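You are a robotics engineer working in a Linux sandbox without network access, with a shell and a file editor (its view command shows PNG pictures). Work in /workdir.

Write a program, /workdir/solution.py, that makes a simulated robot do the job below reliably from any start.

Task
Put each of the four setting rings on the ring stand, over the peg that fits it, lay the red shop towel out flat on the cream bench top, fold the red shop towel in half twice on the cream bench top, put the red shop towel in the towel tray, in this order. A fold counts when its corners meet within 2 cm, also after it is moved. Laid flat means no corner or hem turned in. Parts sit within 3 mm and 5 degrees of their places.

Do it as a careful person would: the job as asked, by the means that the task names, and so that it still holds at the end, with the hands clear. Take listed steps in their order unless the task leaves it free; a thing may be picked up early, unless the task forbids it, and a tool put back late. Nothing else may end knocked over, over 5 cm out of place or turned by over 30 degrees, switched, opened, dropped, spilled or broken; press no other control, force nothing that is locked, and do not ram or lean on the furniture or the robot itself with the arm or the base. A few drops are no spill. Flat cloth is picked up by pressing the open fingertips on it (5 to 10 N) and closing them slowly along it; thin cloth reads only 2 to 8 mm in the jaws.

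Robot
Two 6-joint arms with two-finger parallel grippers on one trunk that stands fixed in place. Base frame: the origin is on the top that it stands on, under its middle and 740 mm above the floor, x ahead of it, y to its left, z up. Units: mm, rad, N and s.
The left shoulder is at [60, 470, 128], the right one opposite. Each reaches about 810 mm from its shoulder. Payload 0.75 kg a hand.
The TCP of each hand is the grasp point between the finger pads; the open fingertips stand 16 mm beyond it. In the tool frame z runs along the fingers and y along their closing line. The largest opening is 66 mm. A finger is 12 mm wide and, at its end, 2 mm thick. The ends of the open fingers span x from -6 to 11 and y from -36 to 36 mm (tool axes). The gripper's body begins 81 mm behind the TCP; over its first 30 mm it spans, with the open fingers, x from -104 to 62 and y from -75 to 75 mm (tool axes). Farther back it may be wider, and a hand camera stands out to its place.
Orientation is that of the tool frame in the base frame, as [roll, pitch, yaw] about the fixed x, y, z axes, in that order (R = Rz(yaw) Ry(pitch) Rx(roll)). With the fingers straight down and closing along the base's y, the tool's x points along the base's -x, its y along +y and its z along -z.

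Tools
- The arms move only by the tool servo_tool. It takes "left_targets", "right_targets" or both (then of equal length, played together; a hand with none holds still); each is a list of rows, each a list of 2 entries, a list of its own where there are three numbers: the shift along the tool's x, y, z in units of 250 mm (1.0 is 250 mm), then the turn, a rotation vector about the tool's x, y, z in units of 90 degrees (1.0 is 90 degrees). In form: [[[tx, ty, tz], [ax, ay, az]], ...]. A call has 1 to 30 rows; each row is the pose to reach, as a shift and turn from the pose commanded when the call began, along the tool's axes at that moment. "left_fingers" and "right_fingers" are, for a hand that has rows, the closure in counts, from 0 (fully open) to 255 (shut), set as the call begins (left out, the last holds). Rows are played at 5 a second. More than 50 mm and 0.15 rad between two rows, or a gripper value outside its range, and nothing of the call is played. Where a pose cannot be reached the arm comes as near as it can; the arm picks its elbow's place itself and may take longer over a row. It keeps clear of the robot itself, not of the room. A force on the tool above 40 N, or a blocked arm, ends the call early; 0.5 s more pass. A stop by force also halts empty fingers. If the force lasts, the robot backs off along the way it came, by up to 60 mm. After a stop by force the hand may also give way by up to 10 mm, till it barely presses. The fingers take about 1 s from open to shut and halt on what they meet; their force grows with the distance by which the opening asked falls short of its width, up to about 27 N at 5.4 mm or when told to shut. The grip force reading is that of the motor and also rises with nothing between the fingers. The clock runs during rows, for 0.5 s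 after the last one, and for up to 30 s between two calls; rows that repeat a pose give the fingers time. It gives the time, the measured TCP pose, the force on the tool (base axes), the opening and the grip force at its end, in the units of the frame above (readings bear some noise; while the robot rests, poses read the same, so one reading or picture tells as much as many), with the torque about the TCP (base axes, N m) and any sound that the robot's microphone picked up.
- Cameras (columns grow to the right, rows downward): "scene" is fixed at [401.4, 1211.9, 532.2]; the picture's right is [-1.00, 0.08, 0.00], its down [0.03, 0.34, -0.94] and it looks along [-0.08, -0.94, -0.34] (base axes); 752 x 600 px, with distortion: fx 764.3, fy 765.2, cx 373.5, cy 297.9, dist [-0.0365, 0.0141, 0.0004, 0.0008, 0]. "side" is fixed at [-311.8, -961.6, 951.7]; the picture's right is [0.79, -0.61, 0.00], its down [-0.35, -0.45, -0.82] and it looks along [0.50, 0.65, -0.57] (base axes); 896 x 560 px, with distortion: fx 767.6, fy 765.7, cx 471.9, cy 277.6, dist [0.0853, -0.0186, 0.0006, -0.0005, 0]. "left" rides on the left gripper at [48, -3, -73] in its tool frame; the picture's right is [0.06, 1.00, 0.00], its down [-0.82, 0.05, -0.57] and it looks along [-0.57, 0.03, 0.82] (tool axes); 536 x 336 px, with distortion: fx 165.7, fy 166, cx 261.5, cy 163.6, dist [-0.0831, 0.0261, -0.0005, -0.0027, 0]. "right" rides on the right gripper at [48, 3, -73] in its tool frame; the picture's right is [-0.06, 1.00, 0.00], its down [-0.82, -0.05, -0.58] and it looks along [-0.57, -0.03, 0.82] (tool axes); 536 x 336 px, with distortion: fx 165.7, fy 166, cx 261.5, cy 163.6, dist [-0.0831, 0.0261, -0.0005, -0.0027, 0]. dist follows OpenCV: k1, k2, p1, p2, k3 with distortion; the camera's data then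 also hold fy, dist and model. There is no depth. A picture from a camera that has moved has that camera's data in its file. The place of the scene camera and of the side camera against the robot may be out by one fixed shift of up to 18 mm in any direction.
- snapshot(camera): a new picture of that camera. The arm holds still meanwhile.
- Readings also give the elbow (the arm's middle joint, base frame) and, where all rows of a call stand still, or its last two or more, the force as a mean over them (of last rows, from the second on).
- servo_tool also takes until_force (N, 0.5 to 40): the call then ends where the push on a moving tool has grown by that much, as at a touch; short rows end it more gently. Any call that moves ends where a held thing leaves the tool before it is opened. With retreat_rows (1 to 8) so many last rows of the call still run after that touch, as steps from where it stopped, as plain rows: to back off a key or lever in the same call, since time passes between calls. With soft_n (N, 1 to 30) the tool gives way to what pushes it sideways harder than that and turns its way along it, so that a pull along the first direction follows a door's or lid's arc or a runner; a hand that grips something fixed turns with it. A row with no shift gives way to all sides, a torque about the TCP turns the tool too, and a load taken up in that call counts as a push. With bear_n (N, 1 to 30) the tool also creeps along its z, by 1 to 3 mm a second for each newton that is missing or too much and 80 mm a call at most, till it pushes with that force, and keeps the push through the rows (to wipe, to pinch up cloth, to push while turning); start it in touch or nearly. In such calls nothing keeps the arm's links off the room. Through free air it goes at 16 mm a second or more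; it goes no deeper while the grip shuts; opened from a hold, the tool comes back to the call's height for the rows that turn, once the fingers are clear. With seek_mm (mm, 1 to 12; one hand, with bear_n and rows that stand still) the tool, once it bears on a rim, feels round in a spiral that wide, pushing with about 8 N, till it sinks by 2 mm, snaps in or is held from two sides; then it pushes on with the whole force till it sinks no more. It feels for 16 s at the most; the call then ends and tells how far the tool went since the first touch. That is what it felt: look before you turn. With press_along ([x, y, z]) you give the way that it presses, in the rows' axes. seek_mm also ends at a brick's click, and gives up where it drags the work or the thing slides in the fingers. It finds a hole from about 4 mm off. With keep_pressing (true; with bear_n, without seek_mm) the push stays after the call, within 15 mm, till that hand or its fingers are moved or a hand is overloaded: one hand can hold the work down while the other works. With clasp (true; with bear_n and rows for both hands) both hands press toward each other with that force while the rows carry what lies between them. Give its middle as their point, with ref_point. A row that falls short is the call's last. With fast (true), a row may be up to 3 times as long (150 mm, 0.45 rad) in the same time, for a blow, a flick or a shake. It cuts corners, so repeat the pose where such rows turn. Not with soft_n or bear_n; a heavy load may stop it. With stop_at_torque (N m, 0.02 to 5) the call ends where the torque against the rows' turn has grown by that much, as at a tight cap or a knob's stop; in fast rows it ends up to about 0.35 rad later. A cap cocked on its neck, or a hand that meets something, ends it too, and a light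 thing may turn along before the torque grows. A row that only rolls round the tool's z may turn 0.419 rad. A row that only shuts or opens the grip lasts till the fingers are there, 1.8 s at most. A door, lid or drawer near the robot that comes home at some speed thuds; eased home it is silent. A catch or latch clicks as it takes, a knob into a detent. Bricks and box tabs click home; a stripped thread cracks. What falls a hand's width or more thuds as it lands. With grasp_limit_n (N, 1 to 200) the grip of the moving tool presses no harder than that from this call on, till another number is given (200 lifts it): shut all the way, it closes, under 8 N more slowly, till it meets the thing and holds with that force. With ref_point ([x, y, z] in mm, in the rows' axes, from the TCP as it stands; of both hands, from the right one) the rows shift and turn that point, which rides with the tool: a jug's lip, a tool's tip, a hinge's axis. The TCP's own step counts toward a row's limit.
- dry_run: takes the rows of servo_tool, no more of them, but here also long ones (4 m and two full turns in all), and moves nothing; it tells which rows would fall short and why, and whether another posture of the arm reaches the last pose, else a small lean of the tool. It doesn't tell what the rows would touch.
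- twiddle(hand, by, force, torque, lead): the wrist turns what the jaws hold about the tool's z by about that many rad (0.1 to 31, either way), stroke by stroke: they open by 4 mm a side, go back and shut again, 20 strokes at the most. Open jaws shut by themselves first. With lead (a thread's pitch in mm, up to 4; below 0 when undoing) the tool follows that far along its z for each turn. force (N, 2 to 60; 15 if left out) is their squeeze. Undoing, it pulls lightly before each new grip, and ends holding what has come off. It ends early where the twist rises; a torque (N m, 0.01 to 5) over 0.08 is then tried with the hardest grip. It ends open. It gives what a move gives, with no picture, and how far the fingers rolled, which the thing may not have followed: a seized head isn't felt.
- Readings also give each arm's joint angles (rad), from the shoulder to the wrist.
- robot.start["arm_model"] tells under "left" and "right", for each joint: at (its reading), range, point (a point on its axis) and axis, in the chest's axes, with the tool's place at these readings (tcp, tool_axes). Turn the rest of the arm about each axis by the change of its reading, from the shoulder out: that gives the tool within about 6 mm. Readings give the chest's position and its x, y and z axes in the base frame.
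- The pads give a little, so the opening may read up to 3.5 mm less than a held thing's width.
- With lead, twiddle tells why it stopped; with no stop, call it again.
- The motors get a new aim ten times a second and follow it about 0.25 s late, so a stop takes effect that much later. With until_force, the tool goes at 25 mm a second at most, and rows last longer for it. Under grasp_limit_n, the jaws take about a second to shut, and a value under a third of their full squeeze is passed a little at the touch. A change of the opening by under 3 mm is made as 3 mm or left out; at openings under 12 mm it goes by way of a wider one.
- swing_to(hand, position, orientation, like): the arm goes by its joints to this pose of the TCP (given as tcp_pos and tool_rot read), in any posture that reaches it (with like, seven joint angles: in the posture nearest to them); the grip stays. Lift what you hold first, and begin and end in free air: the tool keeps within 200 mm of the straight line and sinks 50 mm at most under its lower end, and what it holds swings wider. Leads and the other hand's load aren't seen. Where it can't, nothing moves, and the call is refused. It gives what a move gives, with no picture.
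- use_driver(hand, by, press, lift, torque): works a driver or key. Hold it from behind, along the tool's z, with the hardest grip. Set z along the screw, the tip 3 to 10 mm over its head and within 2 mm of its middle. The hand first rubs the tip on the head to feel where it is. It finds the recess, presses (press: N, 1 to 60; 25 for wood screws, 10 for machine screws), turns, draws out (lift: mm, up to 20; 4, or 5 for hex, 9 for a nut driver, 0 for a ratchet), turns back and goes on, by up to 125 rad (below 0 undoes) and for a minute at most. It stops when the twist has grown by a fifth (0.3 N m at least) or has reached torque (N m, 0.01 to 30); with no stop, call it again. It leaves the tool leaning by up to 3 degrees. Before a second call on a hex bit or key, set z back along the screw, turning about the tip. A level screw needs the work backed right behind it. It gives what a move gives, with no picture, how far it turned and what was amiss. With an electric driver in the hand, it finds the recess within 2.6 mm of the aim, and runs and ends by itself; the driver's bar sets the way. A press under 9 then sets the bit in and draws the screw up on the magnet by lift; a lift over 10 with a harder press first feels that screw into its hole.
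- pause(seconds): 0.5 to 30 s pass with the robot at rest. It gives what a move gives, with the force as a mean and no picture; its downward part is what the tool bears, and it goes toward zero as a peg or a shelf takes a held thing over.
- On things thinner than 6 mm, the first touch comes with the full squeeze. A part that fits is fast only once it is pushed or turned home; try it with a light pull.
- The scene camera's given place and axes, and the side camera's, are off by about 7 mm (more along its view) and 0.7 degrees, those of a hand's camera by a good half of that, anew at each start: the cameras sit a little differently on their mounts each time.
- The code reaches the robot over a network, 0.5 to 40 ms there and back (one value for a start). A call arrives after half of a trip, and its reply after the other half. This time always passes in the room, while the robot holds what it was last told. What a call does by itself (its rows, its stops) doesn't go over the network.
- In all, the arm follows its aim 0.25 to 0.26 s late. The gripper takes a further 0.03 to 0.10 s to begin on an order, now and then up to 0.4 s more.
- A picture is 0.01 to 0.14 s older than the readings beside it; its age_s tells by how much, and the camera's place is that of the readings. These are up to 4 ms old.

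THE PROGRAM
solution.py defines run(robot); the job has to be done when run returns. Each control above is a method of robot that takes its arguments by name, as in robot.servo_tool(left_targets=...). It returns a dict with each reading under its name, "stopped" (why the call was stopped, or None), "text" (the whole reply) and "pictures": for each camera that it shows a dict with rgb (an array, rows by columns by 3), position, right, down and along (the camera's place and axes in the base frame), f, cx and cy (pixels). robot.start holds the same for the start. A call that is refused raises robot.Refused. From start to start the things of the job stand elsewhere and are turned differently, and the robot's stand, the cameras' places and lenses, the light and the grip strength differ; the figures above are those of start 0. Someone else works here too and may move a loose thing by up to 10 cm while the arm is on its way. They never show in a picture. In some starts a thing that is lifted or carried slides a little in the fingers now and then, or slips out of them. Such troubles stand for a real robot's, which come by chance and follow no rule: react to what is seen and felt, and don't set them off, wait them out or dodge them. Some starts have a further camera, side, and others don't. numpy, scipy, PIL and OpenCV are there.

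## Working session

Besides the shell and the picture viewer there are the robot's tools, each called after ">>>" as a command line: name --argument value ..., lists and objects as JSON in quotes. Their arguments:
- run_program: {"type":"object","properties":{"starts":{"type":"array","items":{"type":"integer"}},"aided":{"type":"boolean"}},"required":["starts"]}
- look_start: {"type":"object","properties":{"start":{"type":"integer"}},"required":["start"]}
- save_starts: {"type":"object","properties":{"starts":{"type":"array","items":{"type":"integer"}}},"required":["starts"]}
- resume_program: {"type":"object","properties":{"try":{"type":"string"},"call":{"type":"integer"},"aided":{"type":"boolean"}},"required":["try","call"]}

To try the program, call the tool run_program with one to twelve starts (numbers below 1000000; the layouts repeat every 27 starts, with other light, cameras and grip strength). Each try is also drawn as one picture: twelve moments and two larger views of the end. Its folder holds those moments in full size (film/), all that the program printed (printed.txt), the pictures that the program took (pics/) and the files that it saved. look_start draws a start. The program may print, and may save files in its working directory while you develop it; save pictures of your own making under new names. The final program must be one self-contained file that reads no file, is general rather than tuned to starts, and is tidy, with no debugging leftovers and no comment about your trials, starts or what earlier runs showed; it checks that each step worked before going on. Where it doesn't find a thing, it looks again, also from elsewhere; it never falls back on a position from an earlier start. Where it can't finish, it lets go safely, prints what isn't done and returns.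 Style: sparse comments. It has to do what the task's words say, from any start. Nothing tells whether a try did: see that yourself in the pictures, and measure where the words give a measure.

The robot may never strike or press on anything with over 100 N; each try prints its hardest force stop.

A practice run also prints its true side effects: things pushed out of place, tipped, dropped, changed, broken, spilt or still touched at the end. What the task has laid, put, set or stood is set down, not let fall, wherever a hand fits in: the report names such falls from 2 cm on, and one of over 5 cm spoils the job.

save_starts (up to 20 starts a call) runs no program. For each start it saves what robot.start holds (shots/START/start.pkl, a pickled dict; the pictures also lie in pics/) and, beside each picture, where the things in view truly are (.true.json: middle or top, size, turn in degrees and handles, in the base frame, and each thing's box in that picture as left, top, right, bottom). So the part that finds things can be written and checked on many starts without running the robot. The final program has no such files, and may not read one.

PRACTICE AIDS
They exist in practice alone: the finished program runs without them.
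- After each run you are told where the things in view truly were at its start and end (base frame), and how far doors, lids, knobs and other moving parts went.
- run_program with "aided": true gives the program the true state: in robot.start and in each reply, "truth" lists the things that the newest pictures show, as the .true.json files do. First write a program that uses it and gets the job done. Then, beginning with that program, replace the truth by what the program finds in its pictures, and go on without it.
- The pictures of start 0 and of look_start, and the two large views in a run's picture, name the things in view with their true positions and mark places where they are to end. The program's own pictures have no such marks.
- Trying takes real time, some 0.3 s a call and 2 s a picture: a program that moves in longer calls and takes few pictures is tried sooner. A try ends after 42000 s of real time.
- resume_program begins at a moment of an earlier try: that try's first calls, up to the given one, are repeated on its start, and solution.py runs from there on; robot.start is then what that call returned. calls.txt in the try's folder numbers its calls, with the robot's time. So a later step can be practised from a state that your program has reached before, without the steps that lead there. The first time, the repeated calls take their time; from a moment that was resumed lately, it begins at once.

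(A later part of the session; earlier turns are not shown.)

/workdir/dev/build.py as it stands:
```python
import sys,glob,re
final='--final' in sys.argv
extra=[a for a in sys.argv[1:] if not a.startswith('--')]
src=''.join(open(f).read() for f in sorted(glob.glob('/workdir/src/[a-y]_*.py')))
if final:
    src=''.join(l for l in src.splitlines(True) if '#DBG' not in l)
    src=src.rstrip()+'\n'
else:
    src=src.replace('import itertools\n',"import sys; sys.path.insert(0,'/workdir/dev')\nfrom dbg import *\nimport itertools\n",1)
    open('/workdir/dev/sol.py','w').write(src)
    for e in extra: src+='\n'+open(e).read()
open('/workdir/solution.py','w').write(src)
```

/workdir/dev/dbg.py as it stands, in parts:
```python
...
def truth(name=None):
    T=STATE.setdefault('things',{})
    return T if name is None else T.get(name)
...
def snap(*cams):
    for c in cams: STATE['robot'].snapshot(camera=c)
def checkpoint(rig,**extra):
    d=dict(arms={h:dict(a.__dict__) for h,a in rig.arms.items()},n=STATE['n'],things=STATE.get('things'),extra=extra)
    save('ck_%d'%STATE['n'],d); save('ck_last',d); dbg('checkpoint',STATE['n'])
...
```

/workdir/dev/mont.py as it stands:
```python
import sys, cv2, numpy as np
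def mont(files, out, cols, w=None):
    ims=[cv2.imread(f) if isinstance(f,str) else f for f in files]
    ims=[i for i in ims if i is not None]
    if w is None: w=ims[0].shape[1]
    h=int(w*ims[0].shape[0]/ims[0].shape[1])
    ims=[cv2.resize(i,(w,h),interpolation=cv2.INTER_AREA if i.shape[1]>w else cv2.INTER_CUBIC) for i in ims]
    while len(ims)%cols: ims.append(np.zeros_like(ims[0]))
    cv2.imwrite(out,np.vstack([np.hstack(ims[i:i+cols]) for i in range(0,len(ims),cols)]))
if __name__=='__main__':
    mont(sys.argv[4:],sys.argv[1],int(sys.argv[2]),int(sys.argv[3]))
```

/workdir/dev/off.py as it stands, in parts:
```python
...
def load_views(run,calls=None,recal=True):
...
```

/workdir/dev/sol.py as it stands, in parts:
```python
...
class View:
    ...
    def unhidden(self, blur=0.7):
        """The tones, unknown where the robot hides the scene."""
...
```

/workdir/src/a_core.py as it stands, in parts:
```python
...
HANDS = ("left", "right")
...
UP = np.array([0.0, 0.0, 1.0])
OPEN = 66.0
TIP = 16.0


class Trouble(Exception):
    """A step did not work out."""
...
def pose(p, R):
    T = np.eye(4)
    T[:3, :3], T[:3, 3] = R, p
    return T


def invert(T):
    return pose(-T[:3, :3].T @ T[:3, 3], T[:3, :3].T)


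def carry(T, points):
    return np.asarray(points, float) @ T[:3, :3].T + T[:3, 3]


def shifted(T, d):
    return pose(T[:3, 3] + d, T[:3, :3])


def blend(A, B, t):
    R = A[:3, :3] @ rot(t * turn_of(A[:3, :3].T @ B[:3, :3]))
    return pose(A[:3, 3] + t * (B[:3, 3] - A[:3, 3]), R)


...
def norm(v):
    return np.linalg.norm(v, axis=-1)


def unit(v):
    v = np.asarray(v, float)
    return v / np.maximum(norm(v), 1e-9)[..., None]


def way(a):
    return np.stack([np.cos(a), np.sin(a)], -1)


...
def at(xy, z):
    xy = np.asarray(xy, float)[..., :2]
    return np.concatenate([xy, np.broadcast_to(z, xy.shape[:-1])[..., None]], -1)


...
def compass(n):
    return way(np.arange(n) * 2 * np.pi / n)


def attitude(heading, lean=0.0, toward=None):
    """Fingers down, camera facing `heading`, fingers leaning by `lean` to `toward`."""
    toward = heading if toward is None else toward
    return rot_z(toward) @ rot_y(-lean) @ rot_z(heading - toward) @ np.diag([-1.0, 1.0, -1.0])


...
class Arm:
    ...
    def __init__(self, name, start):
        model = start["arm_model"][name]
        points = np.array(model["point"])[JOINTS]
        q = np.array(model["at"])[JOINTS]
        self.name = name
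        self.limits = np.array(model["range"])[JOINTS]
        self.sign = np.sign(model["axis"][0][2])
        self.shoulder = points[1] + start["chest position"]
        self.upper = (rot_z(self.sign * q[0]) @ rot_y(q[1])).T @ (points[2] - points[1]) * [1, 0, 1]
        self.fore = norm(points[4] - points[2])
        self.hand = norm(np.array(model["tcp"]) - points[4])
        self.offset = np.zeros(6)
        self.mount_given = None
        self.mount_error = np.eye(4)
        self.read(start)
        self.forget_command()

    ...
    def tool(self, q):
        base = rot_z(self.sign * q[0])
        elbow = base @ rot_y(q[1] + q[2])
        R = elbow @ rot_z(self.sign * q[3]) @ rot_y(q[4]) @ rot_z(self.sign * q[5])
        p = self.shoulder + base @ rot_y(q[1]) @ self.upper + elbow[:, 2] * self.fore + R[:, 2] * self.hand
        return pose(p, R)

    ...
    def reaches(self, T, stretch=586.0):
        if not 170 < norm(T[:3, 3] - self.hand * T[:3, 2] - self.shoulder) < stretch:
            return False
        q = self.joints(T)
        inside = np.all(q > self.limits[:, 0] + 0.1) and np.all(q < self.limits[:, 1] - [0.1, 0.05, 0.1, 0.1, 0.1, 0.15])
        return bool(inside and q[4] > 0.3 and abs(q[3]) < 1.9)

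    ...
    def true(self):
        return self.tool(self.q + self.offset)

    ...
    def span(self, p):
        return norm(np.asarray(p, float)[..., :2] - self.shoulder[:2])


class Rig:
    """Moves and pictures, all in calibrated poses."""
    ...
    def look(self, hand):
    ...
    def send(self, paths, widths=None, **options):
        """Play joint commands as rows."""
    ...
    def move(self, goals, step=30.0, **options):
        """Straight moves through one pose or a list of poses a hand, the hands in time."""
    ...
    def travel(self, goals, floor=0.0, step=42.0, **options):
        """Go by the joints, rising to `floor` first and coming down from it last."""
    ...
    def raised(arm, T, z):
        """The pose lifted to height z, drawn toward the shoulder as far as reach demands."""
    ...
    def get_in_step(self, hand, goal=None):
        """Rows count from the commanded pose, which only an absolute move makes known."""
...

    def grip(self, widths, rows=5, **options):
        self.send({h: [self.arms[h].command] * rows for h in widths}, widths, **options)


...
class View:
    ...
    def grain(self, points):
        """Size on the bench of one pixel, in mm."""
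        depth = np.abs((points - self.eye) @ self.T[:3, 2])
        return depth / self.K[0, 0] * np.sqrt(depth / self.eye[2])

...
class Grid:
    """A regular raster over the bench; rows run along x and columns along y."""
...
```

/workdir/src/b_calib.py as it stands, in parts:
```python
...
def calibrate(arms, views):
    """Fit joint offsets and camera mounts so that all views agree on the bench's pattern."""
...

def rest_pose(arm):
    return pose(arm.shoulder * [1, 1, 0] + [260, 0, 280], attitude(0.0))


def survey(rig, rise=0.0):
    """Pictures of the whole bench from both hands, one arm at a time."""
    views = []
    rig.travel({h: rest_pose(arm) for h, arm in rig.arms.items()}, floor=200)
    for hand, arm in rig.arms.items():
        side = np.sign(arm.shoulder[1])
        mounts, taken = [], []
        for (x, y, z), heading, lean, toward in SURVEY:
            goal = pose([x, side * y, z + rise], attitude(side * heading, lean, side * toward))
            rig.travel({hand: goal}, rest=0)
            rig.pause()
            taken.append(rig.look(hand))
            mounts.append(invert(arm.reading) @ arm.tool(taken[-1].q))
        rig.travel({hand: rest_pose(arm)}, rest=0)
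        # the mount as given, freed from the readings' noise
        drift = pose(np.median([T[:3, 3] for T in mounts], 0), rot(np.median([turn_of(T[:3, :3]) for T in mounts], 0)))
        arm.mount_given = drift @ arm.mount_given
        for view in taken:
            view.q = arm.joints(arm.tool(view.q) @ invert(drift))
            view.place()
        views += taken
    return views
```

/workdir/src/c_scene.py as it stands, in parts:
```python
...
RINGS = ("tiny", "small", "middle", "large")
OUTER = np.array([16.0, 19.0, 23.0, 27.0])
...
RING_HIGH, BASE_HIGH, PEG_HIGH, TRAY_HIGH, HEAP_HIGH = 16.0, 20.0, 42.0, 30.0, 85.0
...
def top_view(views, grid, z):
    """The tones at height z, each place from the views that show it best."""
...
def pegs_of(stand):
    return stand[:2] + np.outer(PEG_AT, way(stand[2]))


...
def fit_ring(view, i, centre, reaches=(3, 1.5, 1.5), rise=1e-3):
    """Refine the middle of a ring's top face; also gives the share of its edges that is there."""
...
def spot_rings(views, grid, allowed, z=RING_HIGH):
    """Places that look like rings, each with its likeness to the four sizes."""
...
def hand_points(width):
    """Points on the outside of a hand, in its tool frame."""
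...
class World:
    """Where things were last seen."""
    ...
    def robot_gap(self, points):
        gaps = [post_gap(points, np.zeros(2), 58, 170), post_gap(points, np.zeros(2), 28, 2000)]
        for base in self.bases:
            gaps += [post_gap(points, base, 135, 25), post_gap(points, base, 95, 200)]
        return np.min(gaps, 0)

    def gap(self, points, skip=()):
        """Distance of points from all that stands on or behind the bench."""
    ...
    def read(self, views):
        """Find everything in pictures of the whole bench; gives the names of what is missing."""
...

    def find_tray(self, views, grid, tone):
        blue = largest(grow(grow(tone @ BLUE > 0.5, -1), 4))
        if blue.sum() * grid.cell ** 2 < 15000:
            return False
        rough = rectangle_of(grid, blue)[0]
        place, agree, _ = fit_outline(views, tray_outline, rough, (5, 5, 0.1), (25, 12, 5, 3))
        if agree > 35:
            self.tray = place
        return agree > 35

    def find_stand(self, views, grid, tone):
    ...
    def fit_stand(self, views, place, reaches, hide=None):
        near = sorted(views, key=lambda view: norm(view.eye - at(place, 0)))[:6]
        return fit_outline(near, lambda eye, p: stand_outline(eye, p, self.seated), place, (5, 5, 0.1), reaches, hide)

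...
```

```bash
cd /workdir; cat > src/d_rings.py <<'E'
# ---------------------------------------------------------------- rings

LEANS = np.radians(np.arange(0, 46, 5))


def look_pose(arm, point, distance, heading=None):
    """The most upright pose that shows a point from that far."""
    outward = arm.outward(point)
    for lean in np.arange(0, 1.2, 0.05):
        R = attitude(outward if heading is None else heading, lean, outward)
        T = pose(point - R[:, 2] * distance, R)
        if arm.reaches(T):
            break
    return T


def ring_grip(top, heading, lean):
    """The pose in which a hand holds a ring whose top face is at `top`."""
    R = attitude(heading, lean)
    beyond = (8.5 - 6 * np.sin(lean)) / np.cos(lean)
    return pose(top - 5 * UP + R[:, 2] * (beyond - TIP), R)


def ring_points(top, i):
    rim = at(OUTER[i] * compass(12), 0) + top
    return np.vstack([rim, rim - RING_HIGH * UP])


def peg_viewpoint(T):
    """From the pose of a seated ring to one that shows its peg behind the held ring."""
    heading = unit(-T[:2, 0])
    return shifted(T, at(heading * max(0.0, 28 - 61 * norm(T[:2, 2])), 62.0))


class Rings:
    def __init__(self, rig, world):
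        self.rig, self.world = rig, world
        self.held = None

    def seat_of(self, i):
        return at(pegs_of(self.world.stand)[i], BASE_HIGH + RING_HIGH)

    def find(self, i):
        """Look where the ring was, then from farther off."""
        rig, world = self.rig, self.world
        was = world.rings[i]
        arm = min(rig.arms.values(), key=lambda a: a.span(was))
        rig.make_room(arm.name)
        for back, distance in ((15, 110), (100, 170), (-50, 190)):
            aim = was - at(back * way(arm.outward(was)), 0)
            rig.travel({arm.name: look_pose(arm, aim, distance)}, floor=CLEAR, widths={arm.name: OPEN})
            if i in world.read_rings(rig.look(arm.name), was):
                return
        raise Trouble("the %s ring is not where it was" % RINGS[i])

    def best_grip(self, arm, top, i, lean, on_peg=False):
        """The roomiest way to hold a ring at that place with that lean, and its cost."""
        skip = [("ring", i)] + (["stand", ("peg", i)] if on_peg or top[2] > BASE_HIGH + 10 else [])
        hand = hand_points(min(OPEN, 2 * OUTER[i] + (10 if on_peg else 18)))
        best = (np.inf, None)
        for turn in np.radians(np.arange(-100, 101, 10)):
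            T = ring_grip(top, arm.outward(top) + turn, lean)
            if arm.reaches(T) and arm.reaches(peg_viewpoint(T) if on_peg else shifted(T, 30 * UP)):
                room = self.world.gap(carry(T, hand), skip).min()
                cost = 40 / max(room, 0.1) + 1.5 * abs(turn) + 12 * lean
                if room > 1.5 and cost < best[0]:
                    best = (cost, T)
        return best

    def free_spot(self, arm, i, lean, other=None):
        """Where one hand can set a ring down, best near its peg, for the other to take it."""
        spots = at(Grid((200, -420), (600, 420), 25.0).xy.reshape(-1, 2), RING_HIGH)
        room = self.world.gap(spots, [("ring", i)])
        cost = 0.1 * norm(spots - (self.seat_of(i) if other else arm.true[:3, 3])) + np.maximum(90 - room, 0)
        for reacher in (arm, other or arm):
            cost = cost + np.maximum(reacher.span(spots) - 545, 0)
        for spot in spots[np.argsort(cost + 1e3 * (room < OUTER[i] + 12))[:40]]:
            T = self.best_grip(arm, spot, i, lean)[1]
            if T is not None:
                return spot, T
        raise Trouble("no room to set a ring down")

    def plan(self, i):
        """The hand, its lean and, if it can't serve the peg itself, the hand that will."""
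        arms, top = list(self.rig.arms.values()), self.world.rings[i]
        picks = np.array([[self.best_grip(a, top, i, lean)[0] for lean in LEANS] for a in arms])
        puts = np.array([[self.best_grip(a, self.seat_of(i), i, lean, True)[0] for lean in LEANS] for a in arms])
        if np.isinf(picks.min()) or np.isinf(puts.min()):
            raise Trouble("the %s ring or its peg is out of reach" % RINGS[i])
        direct = (picks + puts).min() < picks.min() + puts.min() + 9
        a, k = np.unravel_index((picks + puts if direct else picks).argmin(), picks.shape)
        return arms[a], LEANS[k], None if direct else arms[puts.min(1).argmin()]

    def pick(self, arm, i, lean):
        rig, world, hand = self.rig, self.world, arm.name
        T = self.best_grip(arm, world.rings[i], i, lean)[1]
        rig.make_room(hand)
        rig.travel({hand: shifted(T, 45 * UP - 20 * T[:3, 2])}, floor=CLEAR, widths={hand: OPEN})
        top, share = fit_ring(rig.look(hand), i, world.rings[i], (7, 3, 1.5))
        dbg('pick', RINGS[i], hand, 'lean', np.degrees(lean), 'share', share, 'shift', top - world.rings[i])  #DBG
        if share < 0.55:
            raise Trouble("the %s ring has moved" % RINGS[i])
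        T, world.rings[i] = shifted(T, top - world.rings[i]), top
        rig.move({hand: shifted(T, 24 * UP)}, step=12, widths={hand: 2 * OUTER[i] + 18})
        rig.creep(hand, T, 2)
        dbg('  at ring', carry(invert(T), arm.true[:3, 3]), 'F', arm.force)  #DBG
        rig.grip({hand: 0})
        dbg('  width', arm.width, 'D', 2 * OUTER[i], carry(invert(T), arm.true[:3, 3]))  #DBG
        if not -4.5 < arm.width - 2 * OUTER[i] < 2.5:
            rig.grip({hand: 2 * OUTER[i] + 18}, rows=3)
            raise Trouble("missed the %s ring" % RINGS[i])
        inside = carry(invert(arm.true), top) * [1, 0, 1]
        self.held = arm, i, lean, inside
        self.check_hold(rig.look(hand))

    def check_hold(self, view):
        """Measure where the ring sits in the fingers."""
        arm, i, lean, inside = self.held
        top, share = fit_ring(view, i, carry(view.tool, inside), (5, 2.5, 1.5, 1.5), rise=0.6)
        dbg('  hold', share, 'was', inside, 'now', carry(invert(view.tool), top), 'w', arm.width)  #DBG
        if share < 0.5 or arm.width < 2 * OUTER[i] - 5:
            raise Trouble("the %s ring has slipped" % RINGS[i])
        self.held = arm, i, lean, carry(invert(view.tool), top)
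        return top

    def holding_at(self, top, R):
        return pose(top - R @ self.held[3], R)

    def bring(self, goal):
        """Carry the ring level and as low as the way allows."""
        arm, i, _, inside = self.held
        here = arm.true
        points = np.vstack([carry(invert(here), ring_points(carry(here, inside), i)), hand_points(2 * OUTER[i])])
        for z in (45.0, 60.0, 85.0, 105.0, 140.0):
            a, b = (self.rig.raised(arm, T, z) for T in (here, goal))
            way_there = np.vstack([carry(blend(a, b, t), points) for t in np.linspace(0, 1, 25)])
            if self.world.gap(way_there, [("ring", i)]).min() > 10:
                break
        self.rig.move({arm.name: [a, b, goal]}, step=25)

    def let_go(self, clearance):
        arm, i, _, _ = self.held
        self.rig.grip({arm.name: 2 * OUTER[i] + clearance}, rows=3)
        self.held = None
        self.rig.move({arm.name: shifted(arm.true, 30 * UP)}, step=8, rest=0)

    def set_down(self, other=None):
        arm, i, lean, _ = self.held
        spot, T = self.free_spot(arm, i, lean, other)
        self.bring(shifted(T, 25 * UP))
        self.rig.move({arm.name: shifted(T, 4 * UP)}, step=8)
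        self.rig.press(arm.name, 4)
        dbg('  set down', carry(invert(T), arm.true[:3, 3]))  #DBG
        self.world.rings[i] = at(carry(arm.true, self.held[3]), RING_HIGH)
        self.let_go(18)

    def sight_peg(self):
        """Bring the ring over its peg and measure both; gives the pose that seats it."""
        rig, world = self.rig, self.world
        arm, i, lean, _ = self.held
        for _ in range(3):
            T = self.best_grip(arm, self.seat_of(i), i, lean, True)[1]
            if T is None:
                break
            self.bring(peg_viewpoint(T))
            view, expected = rig.look(arm.name), self.seat_of(i)
            ring = ring_points(self.check_hold(view), i)
            place, agree, share = world.fit_stand([view], world.stand, (9, 4, 2, 1.5), ring)
            dbg('  stand', place - world.stand, agree, share)  #DBG
            if share > 0.6 and agree > 30:
                world.stand = place
                if norm(self.seat_of(i) - expected) < 10:
                    return self.holding_at(self.seat_of(i), T[:3, :3])
            else:
                rig.move({arm.name: rig.raised(arm, shifted(arm.true, -50 * at(unit(-T[:2, 0]), 0)), 190)})
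                if not world.read_stand([rig.look(arm.name)]):
                    break
        raise Trouble("can't get the %s ring over its peg" % RINGS[i])

    def thread(self):
        rig, (arm, i, _, _) = self.rig, self.held
        for _ in range(3):
            T = self.sight_peg()
            above = PEG_HIGH - BASE_HIGH
            rig.move({arm.name: shifted(T, (above + 22) * UP)}, step=12)
            rig.creep(arm.name, shifted(T, (above + 2) * UP), 3)
            dbg('  hover', arm.true[:3, 3] - T[:3, 3], 'F', arm.force)  #DBG
            rig.press(arm.name, 8, seek_mm=5)
            dbg('  seek', arm.true[:3, 3] - T[:3, 3], rig.stopped, STATE['last']['text'][:0])  #DBG
            if arm.true[2, 3] - T[2, 3] < 9:
                self.world.rings.pop(i)
                self.world.seated.add(i)
                return self.let_go(10)
            rig.move({arm.name: shifted(arm.true, 30 * UP)}, step=8)
            rig.get_in_step(arm.name)
        raise Trouble("the %s ring doesn't go on its peg" % RINGS[i])

    def advance(self, i):
        """Take a ring to its peg, or to where the other hand can."""
        self.find(i)
        arm, lean, other = self.plan(i)
        self.pick(arm, i, lean)
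        if other is None:
            self.thread()
        else:
            self.set_down(other)


E
python3 - <<'E'
s=open('/workdir/src/a_core.py').read()
s=s.replace('''TIP = 16.0
''','''TIP = 16.0
CLEAR = 125.0
''',1)
s=s.replace('''    def grip(self, widths, rows=5, **options):
        self.send({h: [self.arms[h].command] * rows for h in widths}, widths, **options)
''','''    def creep(self, hand, goal, stages):
        """Come to a pose in a few short moves, each making up for what the last one missed."""
        start = self.arms[hand].true
        for k in range(stages):
            self.move({hand: blend(goal, start, 0.4 ** (k + 1) * (k + 1 < stages))}, step=5)

    def grip(self, widths, rows=5, **options):
        self.send({h: [self.arms[h].command] * rows for h in widths}, widths, **options)

    def press(self, hand, force, rows=5, **options):
        """Bear straight down."""
        arm = self.arms[hand]
        down = -arm.tool(arm.command)[2, :3]
        self.send({hand: [arm.command] * rows}, bear_n=force, press_along=down.tolist(), **options)

    def make_room(self, hand):
        """Send the other arm to its resting place."""
        for h, arm in self.arms.items():
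            if h != hand and gap(arm.true, arm.rest)[0] > 40:
                self.travel({h: arm.rest}, floor=CLEAR, rest=0)
''')
s=s.replace('''        self.offset = np.zeros(6)
''','''        self.rest = pose(self.shoulder * [1, 1, 0] + [260, 0, 280], attitude(0.0))
        self.offset = np.zeros(6)
''')
open('/workdir/src/a_core.py','w').write(s)
s=open('/workdir/src/b_calib.py').read()
a=s.index('def rest_pose'); b=s.index('def survey')
s=s[:a]+s[b:]
s=s.replace('rest_pose(arm)','arm.rest')
open('/workdir/src/b_calib.py','w').write(s)
s=open('/workdir/src/c_scene.py').read()
s=s.replace('''    def find_tray(self''','''    def around(self, centre, half, cell):
        return Grid(np.maximum(centre[:2] - half, self.low), np.minimum(centre[:2] + half, self.high), cell)

    def read_stand(self, views):
        grid = self.around(self.stand, 260, 1.5)
        return self.find_stand(views, grid, top_view(views, grid, BASE_HIGH)[0])

    def read_rings(self, view, centre):
        """Note the rings near a place; gives the sizes seen."""
        grid, sizes = self.around(centre, 170, 1.0), set()
        free = (self.robot_gap(grid.points(5.0)) > 0) & (view.grain(grid.points()) < 3)
        for top, _ in spot_rings([view], grid, free):
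            fits = [fit_ring(view, i, top) for i in range(4)]
            i = int(np.argmax([share for _, share in fits]))
            dbg('ring at', top, [round(share, 2) for _, share in fits])  #DBG
            if fits[i][1] > 0.6 and i not in sizes | self.seated:
                self.rings[i] = fits[i][0]
                sizes.add(i)
        return sizes

    def find_tray(self''',1)
open('/workdir/src/c_scene.py','w').write(s)
E
cat > dev/x_r1.py <<'E'
def rt(i=None):
    S=truth('ring stand'); P=pegs_of(np.r_[S['centre'][:2],np.radians(S['yaw'])])
    for k in range(4):
        if i in (None,k):
            t=truth(RINGS[k]+' setting ring'); dbg('  truth',RINGS[k],np.array(t['centre'])-at(P[k],28),'tilt',t['tilt'],'stand',S['centre'],S['yaw'])
def run(robot):
    robot=Spy(robot); rig=Rig(robot)
    views=survey(rig); dbg('cal',calibrate(rig.arms,views))
    world=World(rig.arms); dbg(world.read(views)); rt()
    checkpoint(rig,world=world.__dict__)
    R=Rings(rig,world)
    for n in range(14):
        left=[i for i in range(4) if i not in world.seated]
        if not left: break
        try:
            R.advance(left[0]); snap('scene'); rt(left[0])
        except Trouble as t:
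            dbg('TROUBLE',t); print('trouble',t); snap('scene',*HANDS); rt(left[0])
            if R.held:
                try: R.set_down()
                except Trouble as t: dbg('TROUBLE2',t); R.held=None
    rig.travel({h:a.rest for h,a in rig.arms.items()},floor=CLEAR); snap('scene'); rt()
    checkpoint(rig,world=world.__dict__)
E
python3 dev/build.py dev/x_r1.py; python3 -c "import solution"
```

```text
(no output)
```

>>> run_program --starts '[0,9,21]' --aided true

```text
start 0: the program ran to its end; ended at 452 s after 354 calls; force stops 0; side effects: none; picture: runs/019_start0/film.png
truly, at the start (base frame, mm): ring stand middle [487.0, 239.0, 21.0], turned 158.0 degrees; tiny setting ring middle [488.0, 97.0, 8.0], turned 14.0 degrees; small setting ring middle [294.0, -151.0, 8.0], turned 102.0 degrees; middle setting ring middle [648.0, -409.0, 8.0], turned -145.0 degrees; large setting ring middle [569.0, -43.0, 8.0], turned 83.0 degrees; red shop towel middle [337.0, 360.0, 19.0], its own corners [[314.0, 357.0, 1.0], [277.0, 303.0, 15.0], [287.0, 283.0, 11.0], [408.0, 411.0, 1.0]], 25% lying open; cream bench top top [335.0, 30.0, 0.0], turned -90.0 degrees; towel tray top [320.0, -320.0, 4.0], turned -90.0 degrees; towel tray middle [320.0, -320.0, 15.0], turned -90.0 degrees
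truly, at the end (base frame, mm): ring stand middle [498.0, 238.0, 21.0], turned 158.0 degrees; tiny setting ring middle [584.0, 204.0, 28.0], turned 26.0 degrees; small setting ring middle [536.0, 224.0, 28.0], turned 110.0 degrees; middle setting ring middle [447.0, 113.0, 8.0], turned -117.0 degrees; large setting ring middle [569.0, -43.0, 8.0], turned 83.0 degrees; red shop towel middle [339.0, 359.0, 18.0], its own corners [[314.0, 357.0, 1.0], [280.0, 300.0, 22.0], [291.0, 283.0, 12.0], [407.0, 410.0, 2.0]], 26% lying open; cream bench top top [335.0, 30.0, 0.0], turned -90.0 degrees; towel tray top [320.0, -320.0, 4.0], turned -90.0 degrees; towel tray middle [320.0, -320.0, 15.0], turned -90.0 degrees
trouble the small ring has slipped
trouble the middle ring has slipped
trouble the middle ring has slipped
trouble the middle ring has slipped
trouble the middle ring has slipped
trouble the middle ring has slipped
trouble the middle ring has slipped
trouble the middle ring has slipped
trouble the middle ring has slipped
trouble the middle ring has slipped
trouble the middle ring has slipped

start 9: the program ran to its end; ended at 458 s after 362 calls; force stops 0; side effects: none; picture: runs/019_start9/film.png
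truly, at the start (base frame, mm): ring stand middle [608.0, 155.0, 21.0], turned 114.0 degrees; tiny setting ring middle [588.0, -255.0, 8.0], turned 43.0 degrees; small setting ring middle [675.0, -354.0, 8.0], turned -114.0 degrees; middle setting ring middle [523.0, -487.0, 8.0], turned 120.0 degrees; large setting ring middle [344.0, -44.0, 8.0], turned 178.0 degrees; red shop towel middle [306.0, 323.0, 17.0], its own corners [[290.0, 316.0, 1.0], [248.0, 265.0, 19.0], [254.0, 259.0, 17.0], [340.0, 444.0, 1.0]], 25% lying open; cream bench top top [335.0, -70.0, 0.0], turned -90.0 degrees; towel tray top [320.0, -420.0, 4.0], turned -90.0 degrees; towel tray middle [320.0, -420.0, 15.0], turned -90.0 degrees
truly, at the end (base frame, mm): ring stand middle [608.0, 155.0, 21.0], turned 114.0 degrees; tiny setting ring middle [477.0, 121.0, 8.0], turned 135.0 degrees; small setting ring middle [675.0, -354.0, 8.0], turned -114.0 degrees; middle setting ring middle [523.0, -487.0, 8.0], turned 120.0 degrees; large setting ring middle [344.0, -44.0, 8.0], turned 178.0 degrees; red shop towel middle [306.0, 323.0, 17.0], its own corners [[290.0, 316.0, 1.0], [248.0, 265.0, 19.0], [254.0, 259.0, 17.0], [340.0, 444.0, 1.0]], 25% lying open; cream bench top top [335.0, -70.0, 0.0], turned -90.0 degrees; towel tray top [320.0, -420.0, 4.0], turned -90.0 degrees; towel tray middle [320.0, -420.0, 15.0], turned -90.0 degrees
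trouble the tiny ring has slipped
trouble can't get the tiny ring over its peg
trouble the tiny ring has slipped
trouble the tiny ring has slipped
trouble the tiny ring has slipped
trouble can't get the tiny ring over its peg
trouble the tiny ring has slipped
trouble the tiny ring has slipped
trouble can't get the tiny ring over its peg
trouble the tiny ring has slipped
trouble the tiny ring has slipped
trouble stopped in row 7 (left hand): the held thing left the tool; the commanded pose is now the measured one
trouble the tiny ring has slipped

start 21: the program ran to its end; ended at 398 s after 345 calls; force stops 0; side effects: none; picture: runs/019_start21/film.png
truly, at the start (base frame, mm): ring stand middle [521.0, 284.0, 21.0], turned -60.0 degrees; tiny setting ring middle [607.0, 20.0, 8.0], turned -121.0 degrees; small setting ring middle [561.0, -173.0, 8.0], turned 176.0 degrees; middle setting ring middle [539.0, -287.0, 8.0], turned 64.0 degrees; large setting ring middle [554.0, -81.0, 8.0], turned -105.0 degrees; red shop towel middle [285.0, 348.0, 17.0], its own corners [[265.0, 345.0, 1.0], [212.0, 300.0, 18.0], [229.0, 296.0, 18.0], [356.0, 419.0, 1.0]], 26% lying open; cream bench top top [335.0, 30.0, 0.0], turned -90.0 degrees; towel tray top [320.0, -320.0, 4.0], turned -90.0 degrees; towel tray middle [320.0, -320.0, 15.0], turned -90.0 degrees
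truly, at the end (base frame, mm): ring stand middle [521.0, 284.0, 21.0], turned -60.0 degrees; tiny setting ring middle [404.0, 209.0, 8.0], turned -56.0 degrees; small setting ring middle [561.0, -173.0, 8.0], turned 176.0 degrees; middle setting ring middle [539.0, -287.0, 8.0], turned 64.0 degrees; large setting ring middle [554.0, -81.0, 8.0], turned -105.0 degrees; red shop towel middle [285.0, 348.0, 17.0], its own corners [[265.0, 345.0, 1.0], [212.0, 300.0, 18.0], [229.0, 296.0, 18.0], [356.0, 419.0, 1.0]], 26% lying open; cream bench top top [335.0, 30.0, 0.0], turned -90.0 degrees; towel tray top [320.0, -320.0, 4.0], turned -90.0 degrees; towel tray middle [320.0, -320.0, 15.0], turned -90.0 degrees
trouble the tiny ring has slipped
trouble the tiny ring has slipped
trouble the tiny ring has slipped
trouble the tiny ring has slipped
trouble the tiny ring has slipped
trouble stopped in row 6 (left hand): the held thing left the tool; the commanded pose is now the measured one
trouble the tiny ring has slipped
trouble the tiny ring has slipped
trouble the tiny ring has slipped
trouble the tiny ring has slipped
trouble the tiny ring has slipped
trouble the tiny ring has slipped
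trouble the tiny ring has slipped
```

```bash
cd /workdir/runs; cut -c1-200 019_start0/log.txt | head -70; echo; cut -c1-200 019_start9/log.txt | sed -n 10,50p
```

```text
[66 73s] calib 28 4671 median 0.43 good 0.94
[66 73s] calib 14 5468 median 0.42 good 0.95
[66 73s] calib 4 5426 median 0.41 good 0.95
[66 73s] across 2452 [[ 23.91   4.14  -8.06  -6.96 -38.84  -2.88  -2.62  -4.61   4.18  -1.45   1.12   0.95]
 [-26.31   1.51   4.61  11.74  37.53   0.73   5.91   1.71  -2.31  -2.64   1.22   0.63]]
[66 73s] cal True
[66 73s] []
[66 73s]   truth tiny [ -84.3  -107.54  -20.  ] tilt 0 stand [487.0, 239.0, 21.0] 158.00
[66 73s]   truth small [-230.09 -375.02  -20.  ] tilt 0 stand [487.0, 239.0, 21.0] 158.00
[66 73s]   truth middle [ 177.69 -654.74  -20.  ] tilt 0 stand [487.0, 239.0, 21.0] 158.00
[66 73s]   truth large [ 159.88 -313.47  -20.  ] tilt 0 stand [487.0, 239.0, 21.0] 158.00
[66 73s] checkpoint 66
[68 88s] ring at [491.5  87.5  16. ] [np.float64(0.99), np.float64(0.27), 0.0, 0.0]
[68 88s] ring at [568.5 -52.5  16. ] [np.float64(0.51), np.float64(0.49), np.float64(0.26), np.float64(0.86)]
[70 90s] pick tiny left lean 15.00 share 0.99 shift [-0.54  0.57  0.  ]
[73 94s]   at ring [1.16 0.04 1.04] F [-1.7  1.5  6. ]
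[74 96s]   width 31.00 D 32.00 [0.85 1.92 1.3 ]
[75 96s]   hold 0.93 was [-2.14 -0.    2.66] now [-1.85  0.42  2.41] w 31.00
[77 99s]   hold 0.74 was [-1.85  0.42  2.41] now [-2.17  0.39  2.92] w 31.00
[77 99s]   stand [-0.1   0.45 -0.  ] 41 0.72
[81 103s]   hover [-1.32  0.51 18.95] F [ 6.1 -3.2 -0.3]
[82 122s]   seek [7.12 1.6  0.22] None 
[85 125s]   truth tiny [ 0.11 -0.03  0.  ] tilt 0 stand [490.0, 230.0, 21.0] 159.00
[90 132s] ring at [ 291.5 -156.    16. ] [np.float64(0.48), np.float64(0.9), np.float64(0.38), 0.0]
[92 135s] pick small right lean 0.00 share 0.93 shift [-0.45 -1.06  0.  ]
[95 139s]   at ring [ 0.02 -0.43  0.59] F [0.1 0.8 1.6]
[96 141s]   width 36.30 D 38.00 [ 1.06 -0.02  1.99]
[97 141s]   hold 0.00 was [-1.06  0.    0.51] now [-1.06  0.    0.51] w 36.30
[97 141s] TROUBLE the small ring has slipped
[100 141s]   truth small [-233.34 -366.67  -20.  ] tilt 0 stand [490.0, 230.0, 21.0] 159.00
[103 146s]   set down [0.46 0.85 2.11]
[109 152s] ring at [ 299.64 -119.01   16.  ] [np.float64(0.42), np.float64(0.96), np.float64(0.27), 0.0]
[112 162s] pick small left lean 20.00 share 0.99 shift [-0.08  0.93 -0.  ]
[115 166s]   at ring [ 1.03 -0.69 -0.51] F [ 0.7 -1.7  3.3]
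[116 167s]   width 36.40 D 38.00 [ 0.43 -0.34  1.14]
[117 167s]   hold 0.98 was [-2.14  0.    3.3 ] now [-2.77  0.54  4.61] w 36.40
[119 172s]   hold 0.51 was [-2.77  0.54  4.61] now [-3.03  0.54  5.21] w 36.40
[119 172s]   stand [ 2.64 -8.87  0.02] 57 0.98
[123 176s]   hover [-1.35  0.15 20.12] F [ 1.3 -1.2  0.2]
[124 187s]   seek [ 8.2   7.48 -0.83] None 
[127 191s]   truth small [0.91 0.98 0.  ] tilt 0 stand [498.0, 238.0, 21.0] 158.00
[132 197s] ring at [ 641. -421.   16.] [np.float64(0.0), np.float64(0.48), np.float64(0.96), np.float64(0.27)]
[134 201s] pick middle right lean 5.00 share 0.92 shift [0.42 0.11 0.  ]
[137 205s]   at ring [0.26 0.84 4.13] F [ 2.1 -0.1  2. ]
[138 207s]   width 44.90 D 46.00 [0.12 0.45 4.15]
[139 207s]   hold 0.71 was [-0.55 -0.   -1.14] now [ 0.25  0.94 -0.66] w 44.90
[142 216s]   set down [0.24 0.35 2.26]
[145 218s]   truth middle [-158.31 -234.74  -20.  ] tilt 0 stand [498.0, 238.0, 21.0] 158.00
[150 228s] ring at [324.36   3.71  16.  ] [np.float64(0.0), np.float64(0.44), np.float64(0.95), np.float64(0.25)]
[152 231s] pick middle left lean 0.00 share 0.95 shift [ 0.13  0.21 -0.  ]
[155 235s]   at ring [0.96 0.04 1.85] F [ 0.7 -0.8  1.9]
[156 237s]   width 44.20 D 46.00 [0.44 0.31 2.73]
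[157 237s]   hold 0.00 was [-0.44 -0.   -0.24] now [-0.44 -0.   -0.24] w 44.20
[157 237s] TROUBLE the middle ring has slipped
[160 237s]   truth middle [-157.31 -234.74  -20.  ] tilt 0 stand [498.0, 238.0, 21.0] 158.00
[163 241s]   set down [0.25 0.71 3.01]
[169 248s] ring at [325.71   5.19  16.  ] [np.float64(0.0), np.float64(0.47), np.float64(0.93), np.float64(0.25)]
[171 251s] pick middle left lean 0.00 share 0.95 shift [-0.    0.48 -0.  ]
[174 255s]   at ring [0.63 0.22 2.97] F [-3.   4.6  1. ]
[175 257s]   width 44.20 D 46.00 [-0.54  0.2   3.22]
[176 257s]   hold 0.00 was [ 0.54 -0.   -0.72] now [ 0.94  0.4  -0.37] w 44.20
[176 257s] TROUBLE the middle ring has slipped
[179 257s]   truth middle [-156.31 -233.74  -20.  ] tilt 0 stand [498.0, 238.0, 21.0] 158.00
[182 261s]   set down [ 0.25 -0.47  3.12]
[188 268s] ring at [325.19   5.45  16.  ] [np.float64(0.0), np.float64(0.47), np.float64(0.93), np.float64(0.27)]
[190 271s] pick middle left lean 0.00 share 0.95 shift [ 0.05 -0.02 -0.  ]
[193 275s]   at ring [-0.04 -0.27  1.82] F [ 0.8 -1.5  2.3]
[194 277s]   width 44.10 D 46.00 [0.25 0.05 2.64]
[195 277s]   hold 0.00 was [-0.25 -0.   -0.14] now [0.76 0.49 0.03] w 44.10
[195 277s] TROUBLE the middle ring has slipped

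[66 76s]   truth middle [ -77.68 -658.44  -20.  ] tilt 0 stand [608.0, 155.0, 21.0] 114.00
[66 76s]   truth large [-229.83 -275.74  -20.  ] tilt 0 stand [608.0, 155.0, 21.0] 114.00
[66 76s] checkpoint 66
[68 90s] ring at [ 596. -246.   16.] [np.float64(0.85), np.float64(0.3), 0.0, 0.0]
[70 92s] pick tiny right lean 5.00 share 0.86 shift [0.05 0.16 0.  ]
[73 96s]   at ring [ 1.09  1.58 -0.85] F [-2.9  1.3 12.9]
[74 98s]   width 30.50 D 32.00 [ 0.4  -6.83 -0.73]
[75 98s]   hold 0.96 was [-0.79  0.    3.72] now [1.38 0.51 0.16] w 30.50
[78 106s]   set down [1.4  0.39 3.09]
[81 109s]   truth tiny [-400.42  -47.95  -20.  ] tilt 0 stand [608.0, 155.0, 21.0] 114.00
[86 119s] ring at [249.02  27.35  16.  ] [np.float64(0.99), np.float64(0.37), np.float64(0.0), 0.0]
[86 119s] ring at [348.02 -38.65  16.  ] [np.float64(0.3), np.float64(0.37), np.float64(0.42), np.float64(0.83)]
[88 123s] pick tiny left lean 40.00 share 0.95 shift [-0.49  0.68  0.  ]
[91 127s]   at ring [ 0.34  0.83 -0.75] F [ 0.2 -1.   1.3]
[92 128s]   width 30.20 D 32.00 [ 0.42  0.41 -0.41]
[93 128s]   hold 0.61 was [-3.63 -0.    6.53] now [-9.2   0.05 14.18] w 30.20
[95 133s]   hold 0.00 was [-9.2   0.05 14.18] now [-9.2   0.05 14.18] w 30.20
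[95 133s] TROUBLE the tiny ring has slipped
[98 133s]   truth tiny [-2.42  0.05 56.  ] tilt 1 stand [608.0, 155.0, 21.0] 114.00
[101 139s]   set down [-0.6  -1.98  1.31]
[107 146s] ring at [477.85 127.44  16.  ] [np.float64(0.97), np.float64(0.3), 0.0, 0.0]
[107 146s] ring at [348.85 -39.56  16.  ] [0.0, 0.0, np.float64(0.37), np.float64(0.86)]
[109 150s] pick tiny left lean 40.00 share 0.93 shift [-1.64  0.63 -0.  ]
[112 154s]   at ring [1.26 0.76 0.9 ] F [ 0.5 -1.3  1.8]
[113 156s]   width 30.20 D 32.00 [1.35 0.89 1.08]
[114 156s]   hold 0.69 was [-4.58 -0.    5.  ] now [-13.06   0.87  17.42] w 30.20
[116 159s]   hold 0.55 was [-13.06   0.87  17.42] now [-22.94   0.72  31.22] w 30.20
[116 159s]   stand [ 1.64 -0.02  0.02] 13 0.22
[118 160s] TROUBLE can't get the tiny ring over its peg
[121 160s]   truth tiny [-39.42  35.05 148.  ] tilt 1 stand [608.0, 155.0, 21.0] 114.00
[124 166s]   set down [-1.23 -0.57 -1.56]
[130 174s] ring at [477.49 128.74  16.  ] [np.float64(0.99), np.float64(0.37), 0.0, 0.0]
[130 174s] ring at [352.49 -34.26  16.  ] [np.float64(0.3), np.float64(0.29), np.float64(0.23), np.float64(0.87)]
[132 178s] pick tiny left lean 40.00 share 0.90 shift [-2.25  1.12 -0.  ]
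[135 182s]   at ring [ 1.56 -0.45  0.65] F [ 0.4 -0.4  1.7]
[136 184s]   width 30.20 D 32.00 [ 2.01 -0.99  0.67]
[137 184s]   hold 0.67 was [-5.21  0.    5.44] now [-11.63   0.53  14.89] w 30.20
[139 186s]   hold 0.00 was [-11.63   0.53  14.89] now [-11.63   0.53  14.89] w 30.20
[139 186s] TROUBLE the tiny ring has slipped
[142 186s]   truth tiny [-1.42 -0.95 57.  ] tilt 1 stand [608.0, 155.0, 21.0] 114.00
[145 192s]   set down [-0.47 -0.89  2.49]
```

```bash
cd /workdir/dev; cat > t11.py <<'E'
from off import *
ims=[]
for run,calls in (('019_start0',(75,77,97,119,157)),('019_start9',(75,93,95,116)),('019_start21',None)):
    V=load_views(run,calls)
    if calls is None: V=[v for v in V if v.width<40][:3]
    for v in V:
        im=v.rgb[...,::-1].copy(); m=np.isnan(v.unhidden(0.6)[...,0]); 
        c,_=cv2.findContours(m.astype(np.uint8),cv2.RETR_LIST,cv2.CHAIN_APPROX_NONE); cv2.drawContours(im,c,-1,(0,0,255),1)
        ims.append(im[30:290,120:410])
mont(ims,'/tmp/m.png',4,435)
E
python3 t11.py
```

```text
(no output)
```

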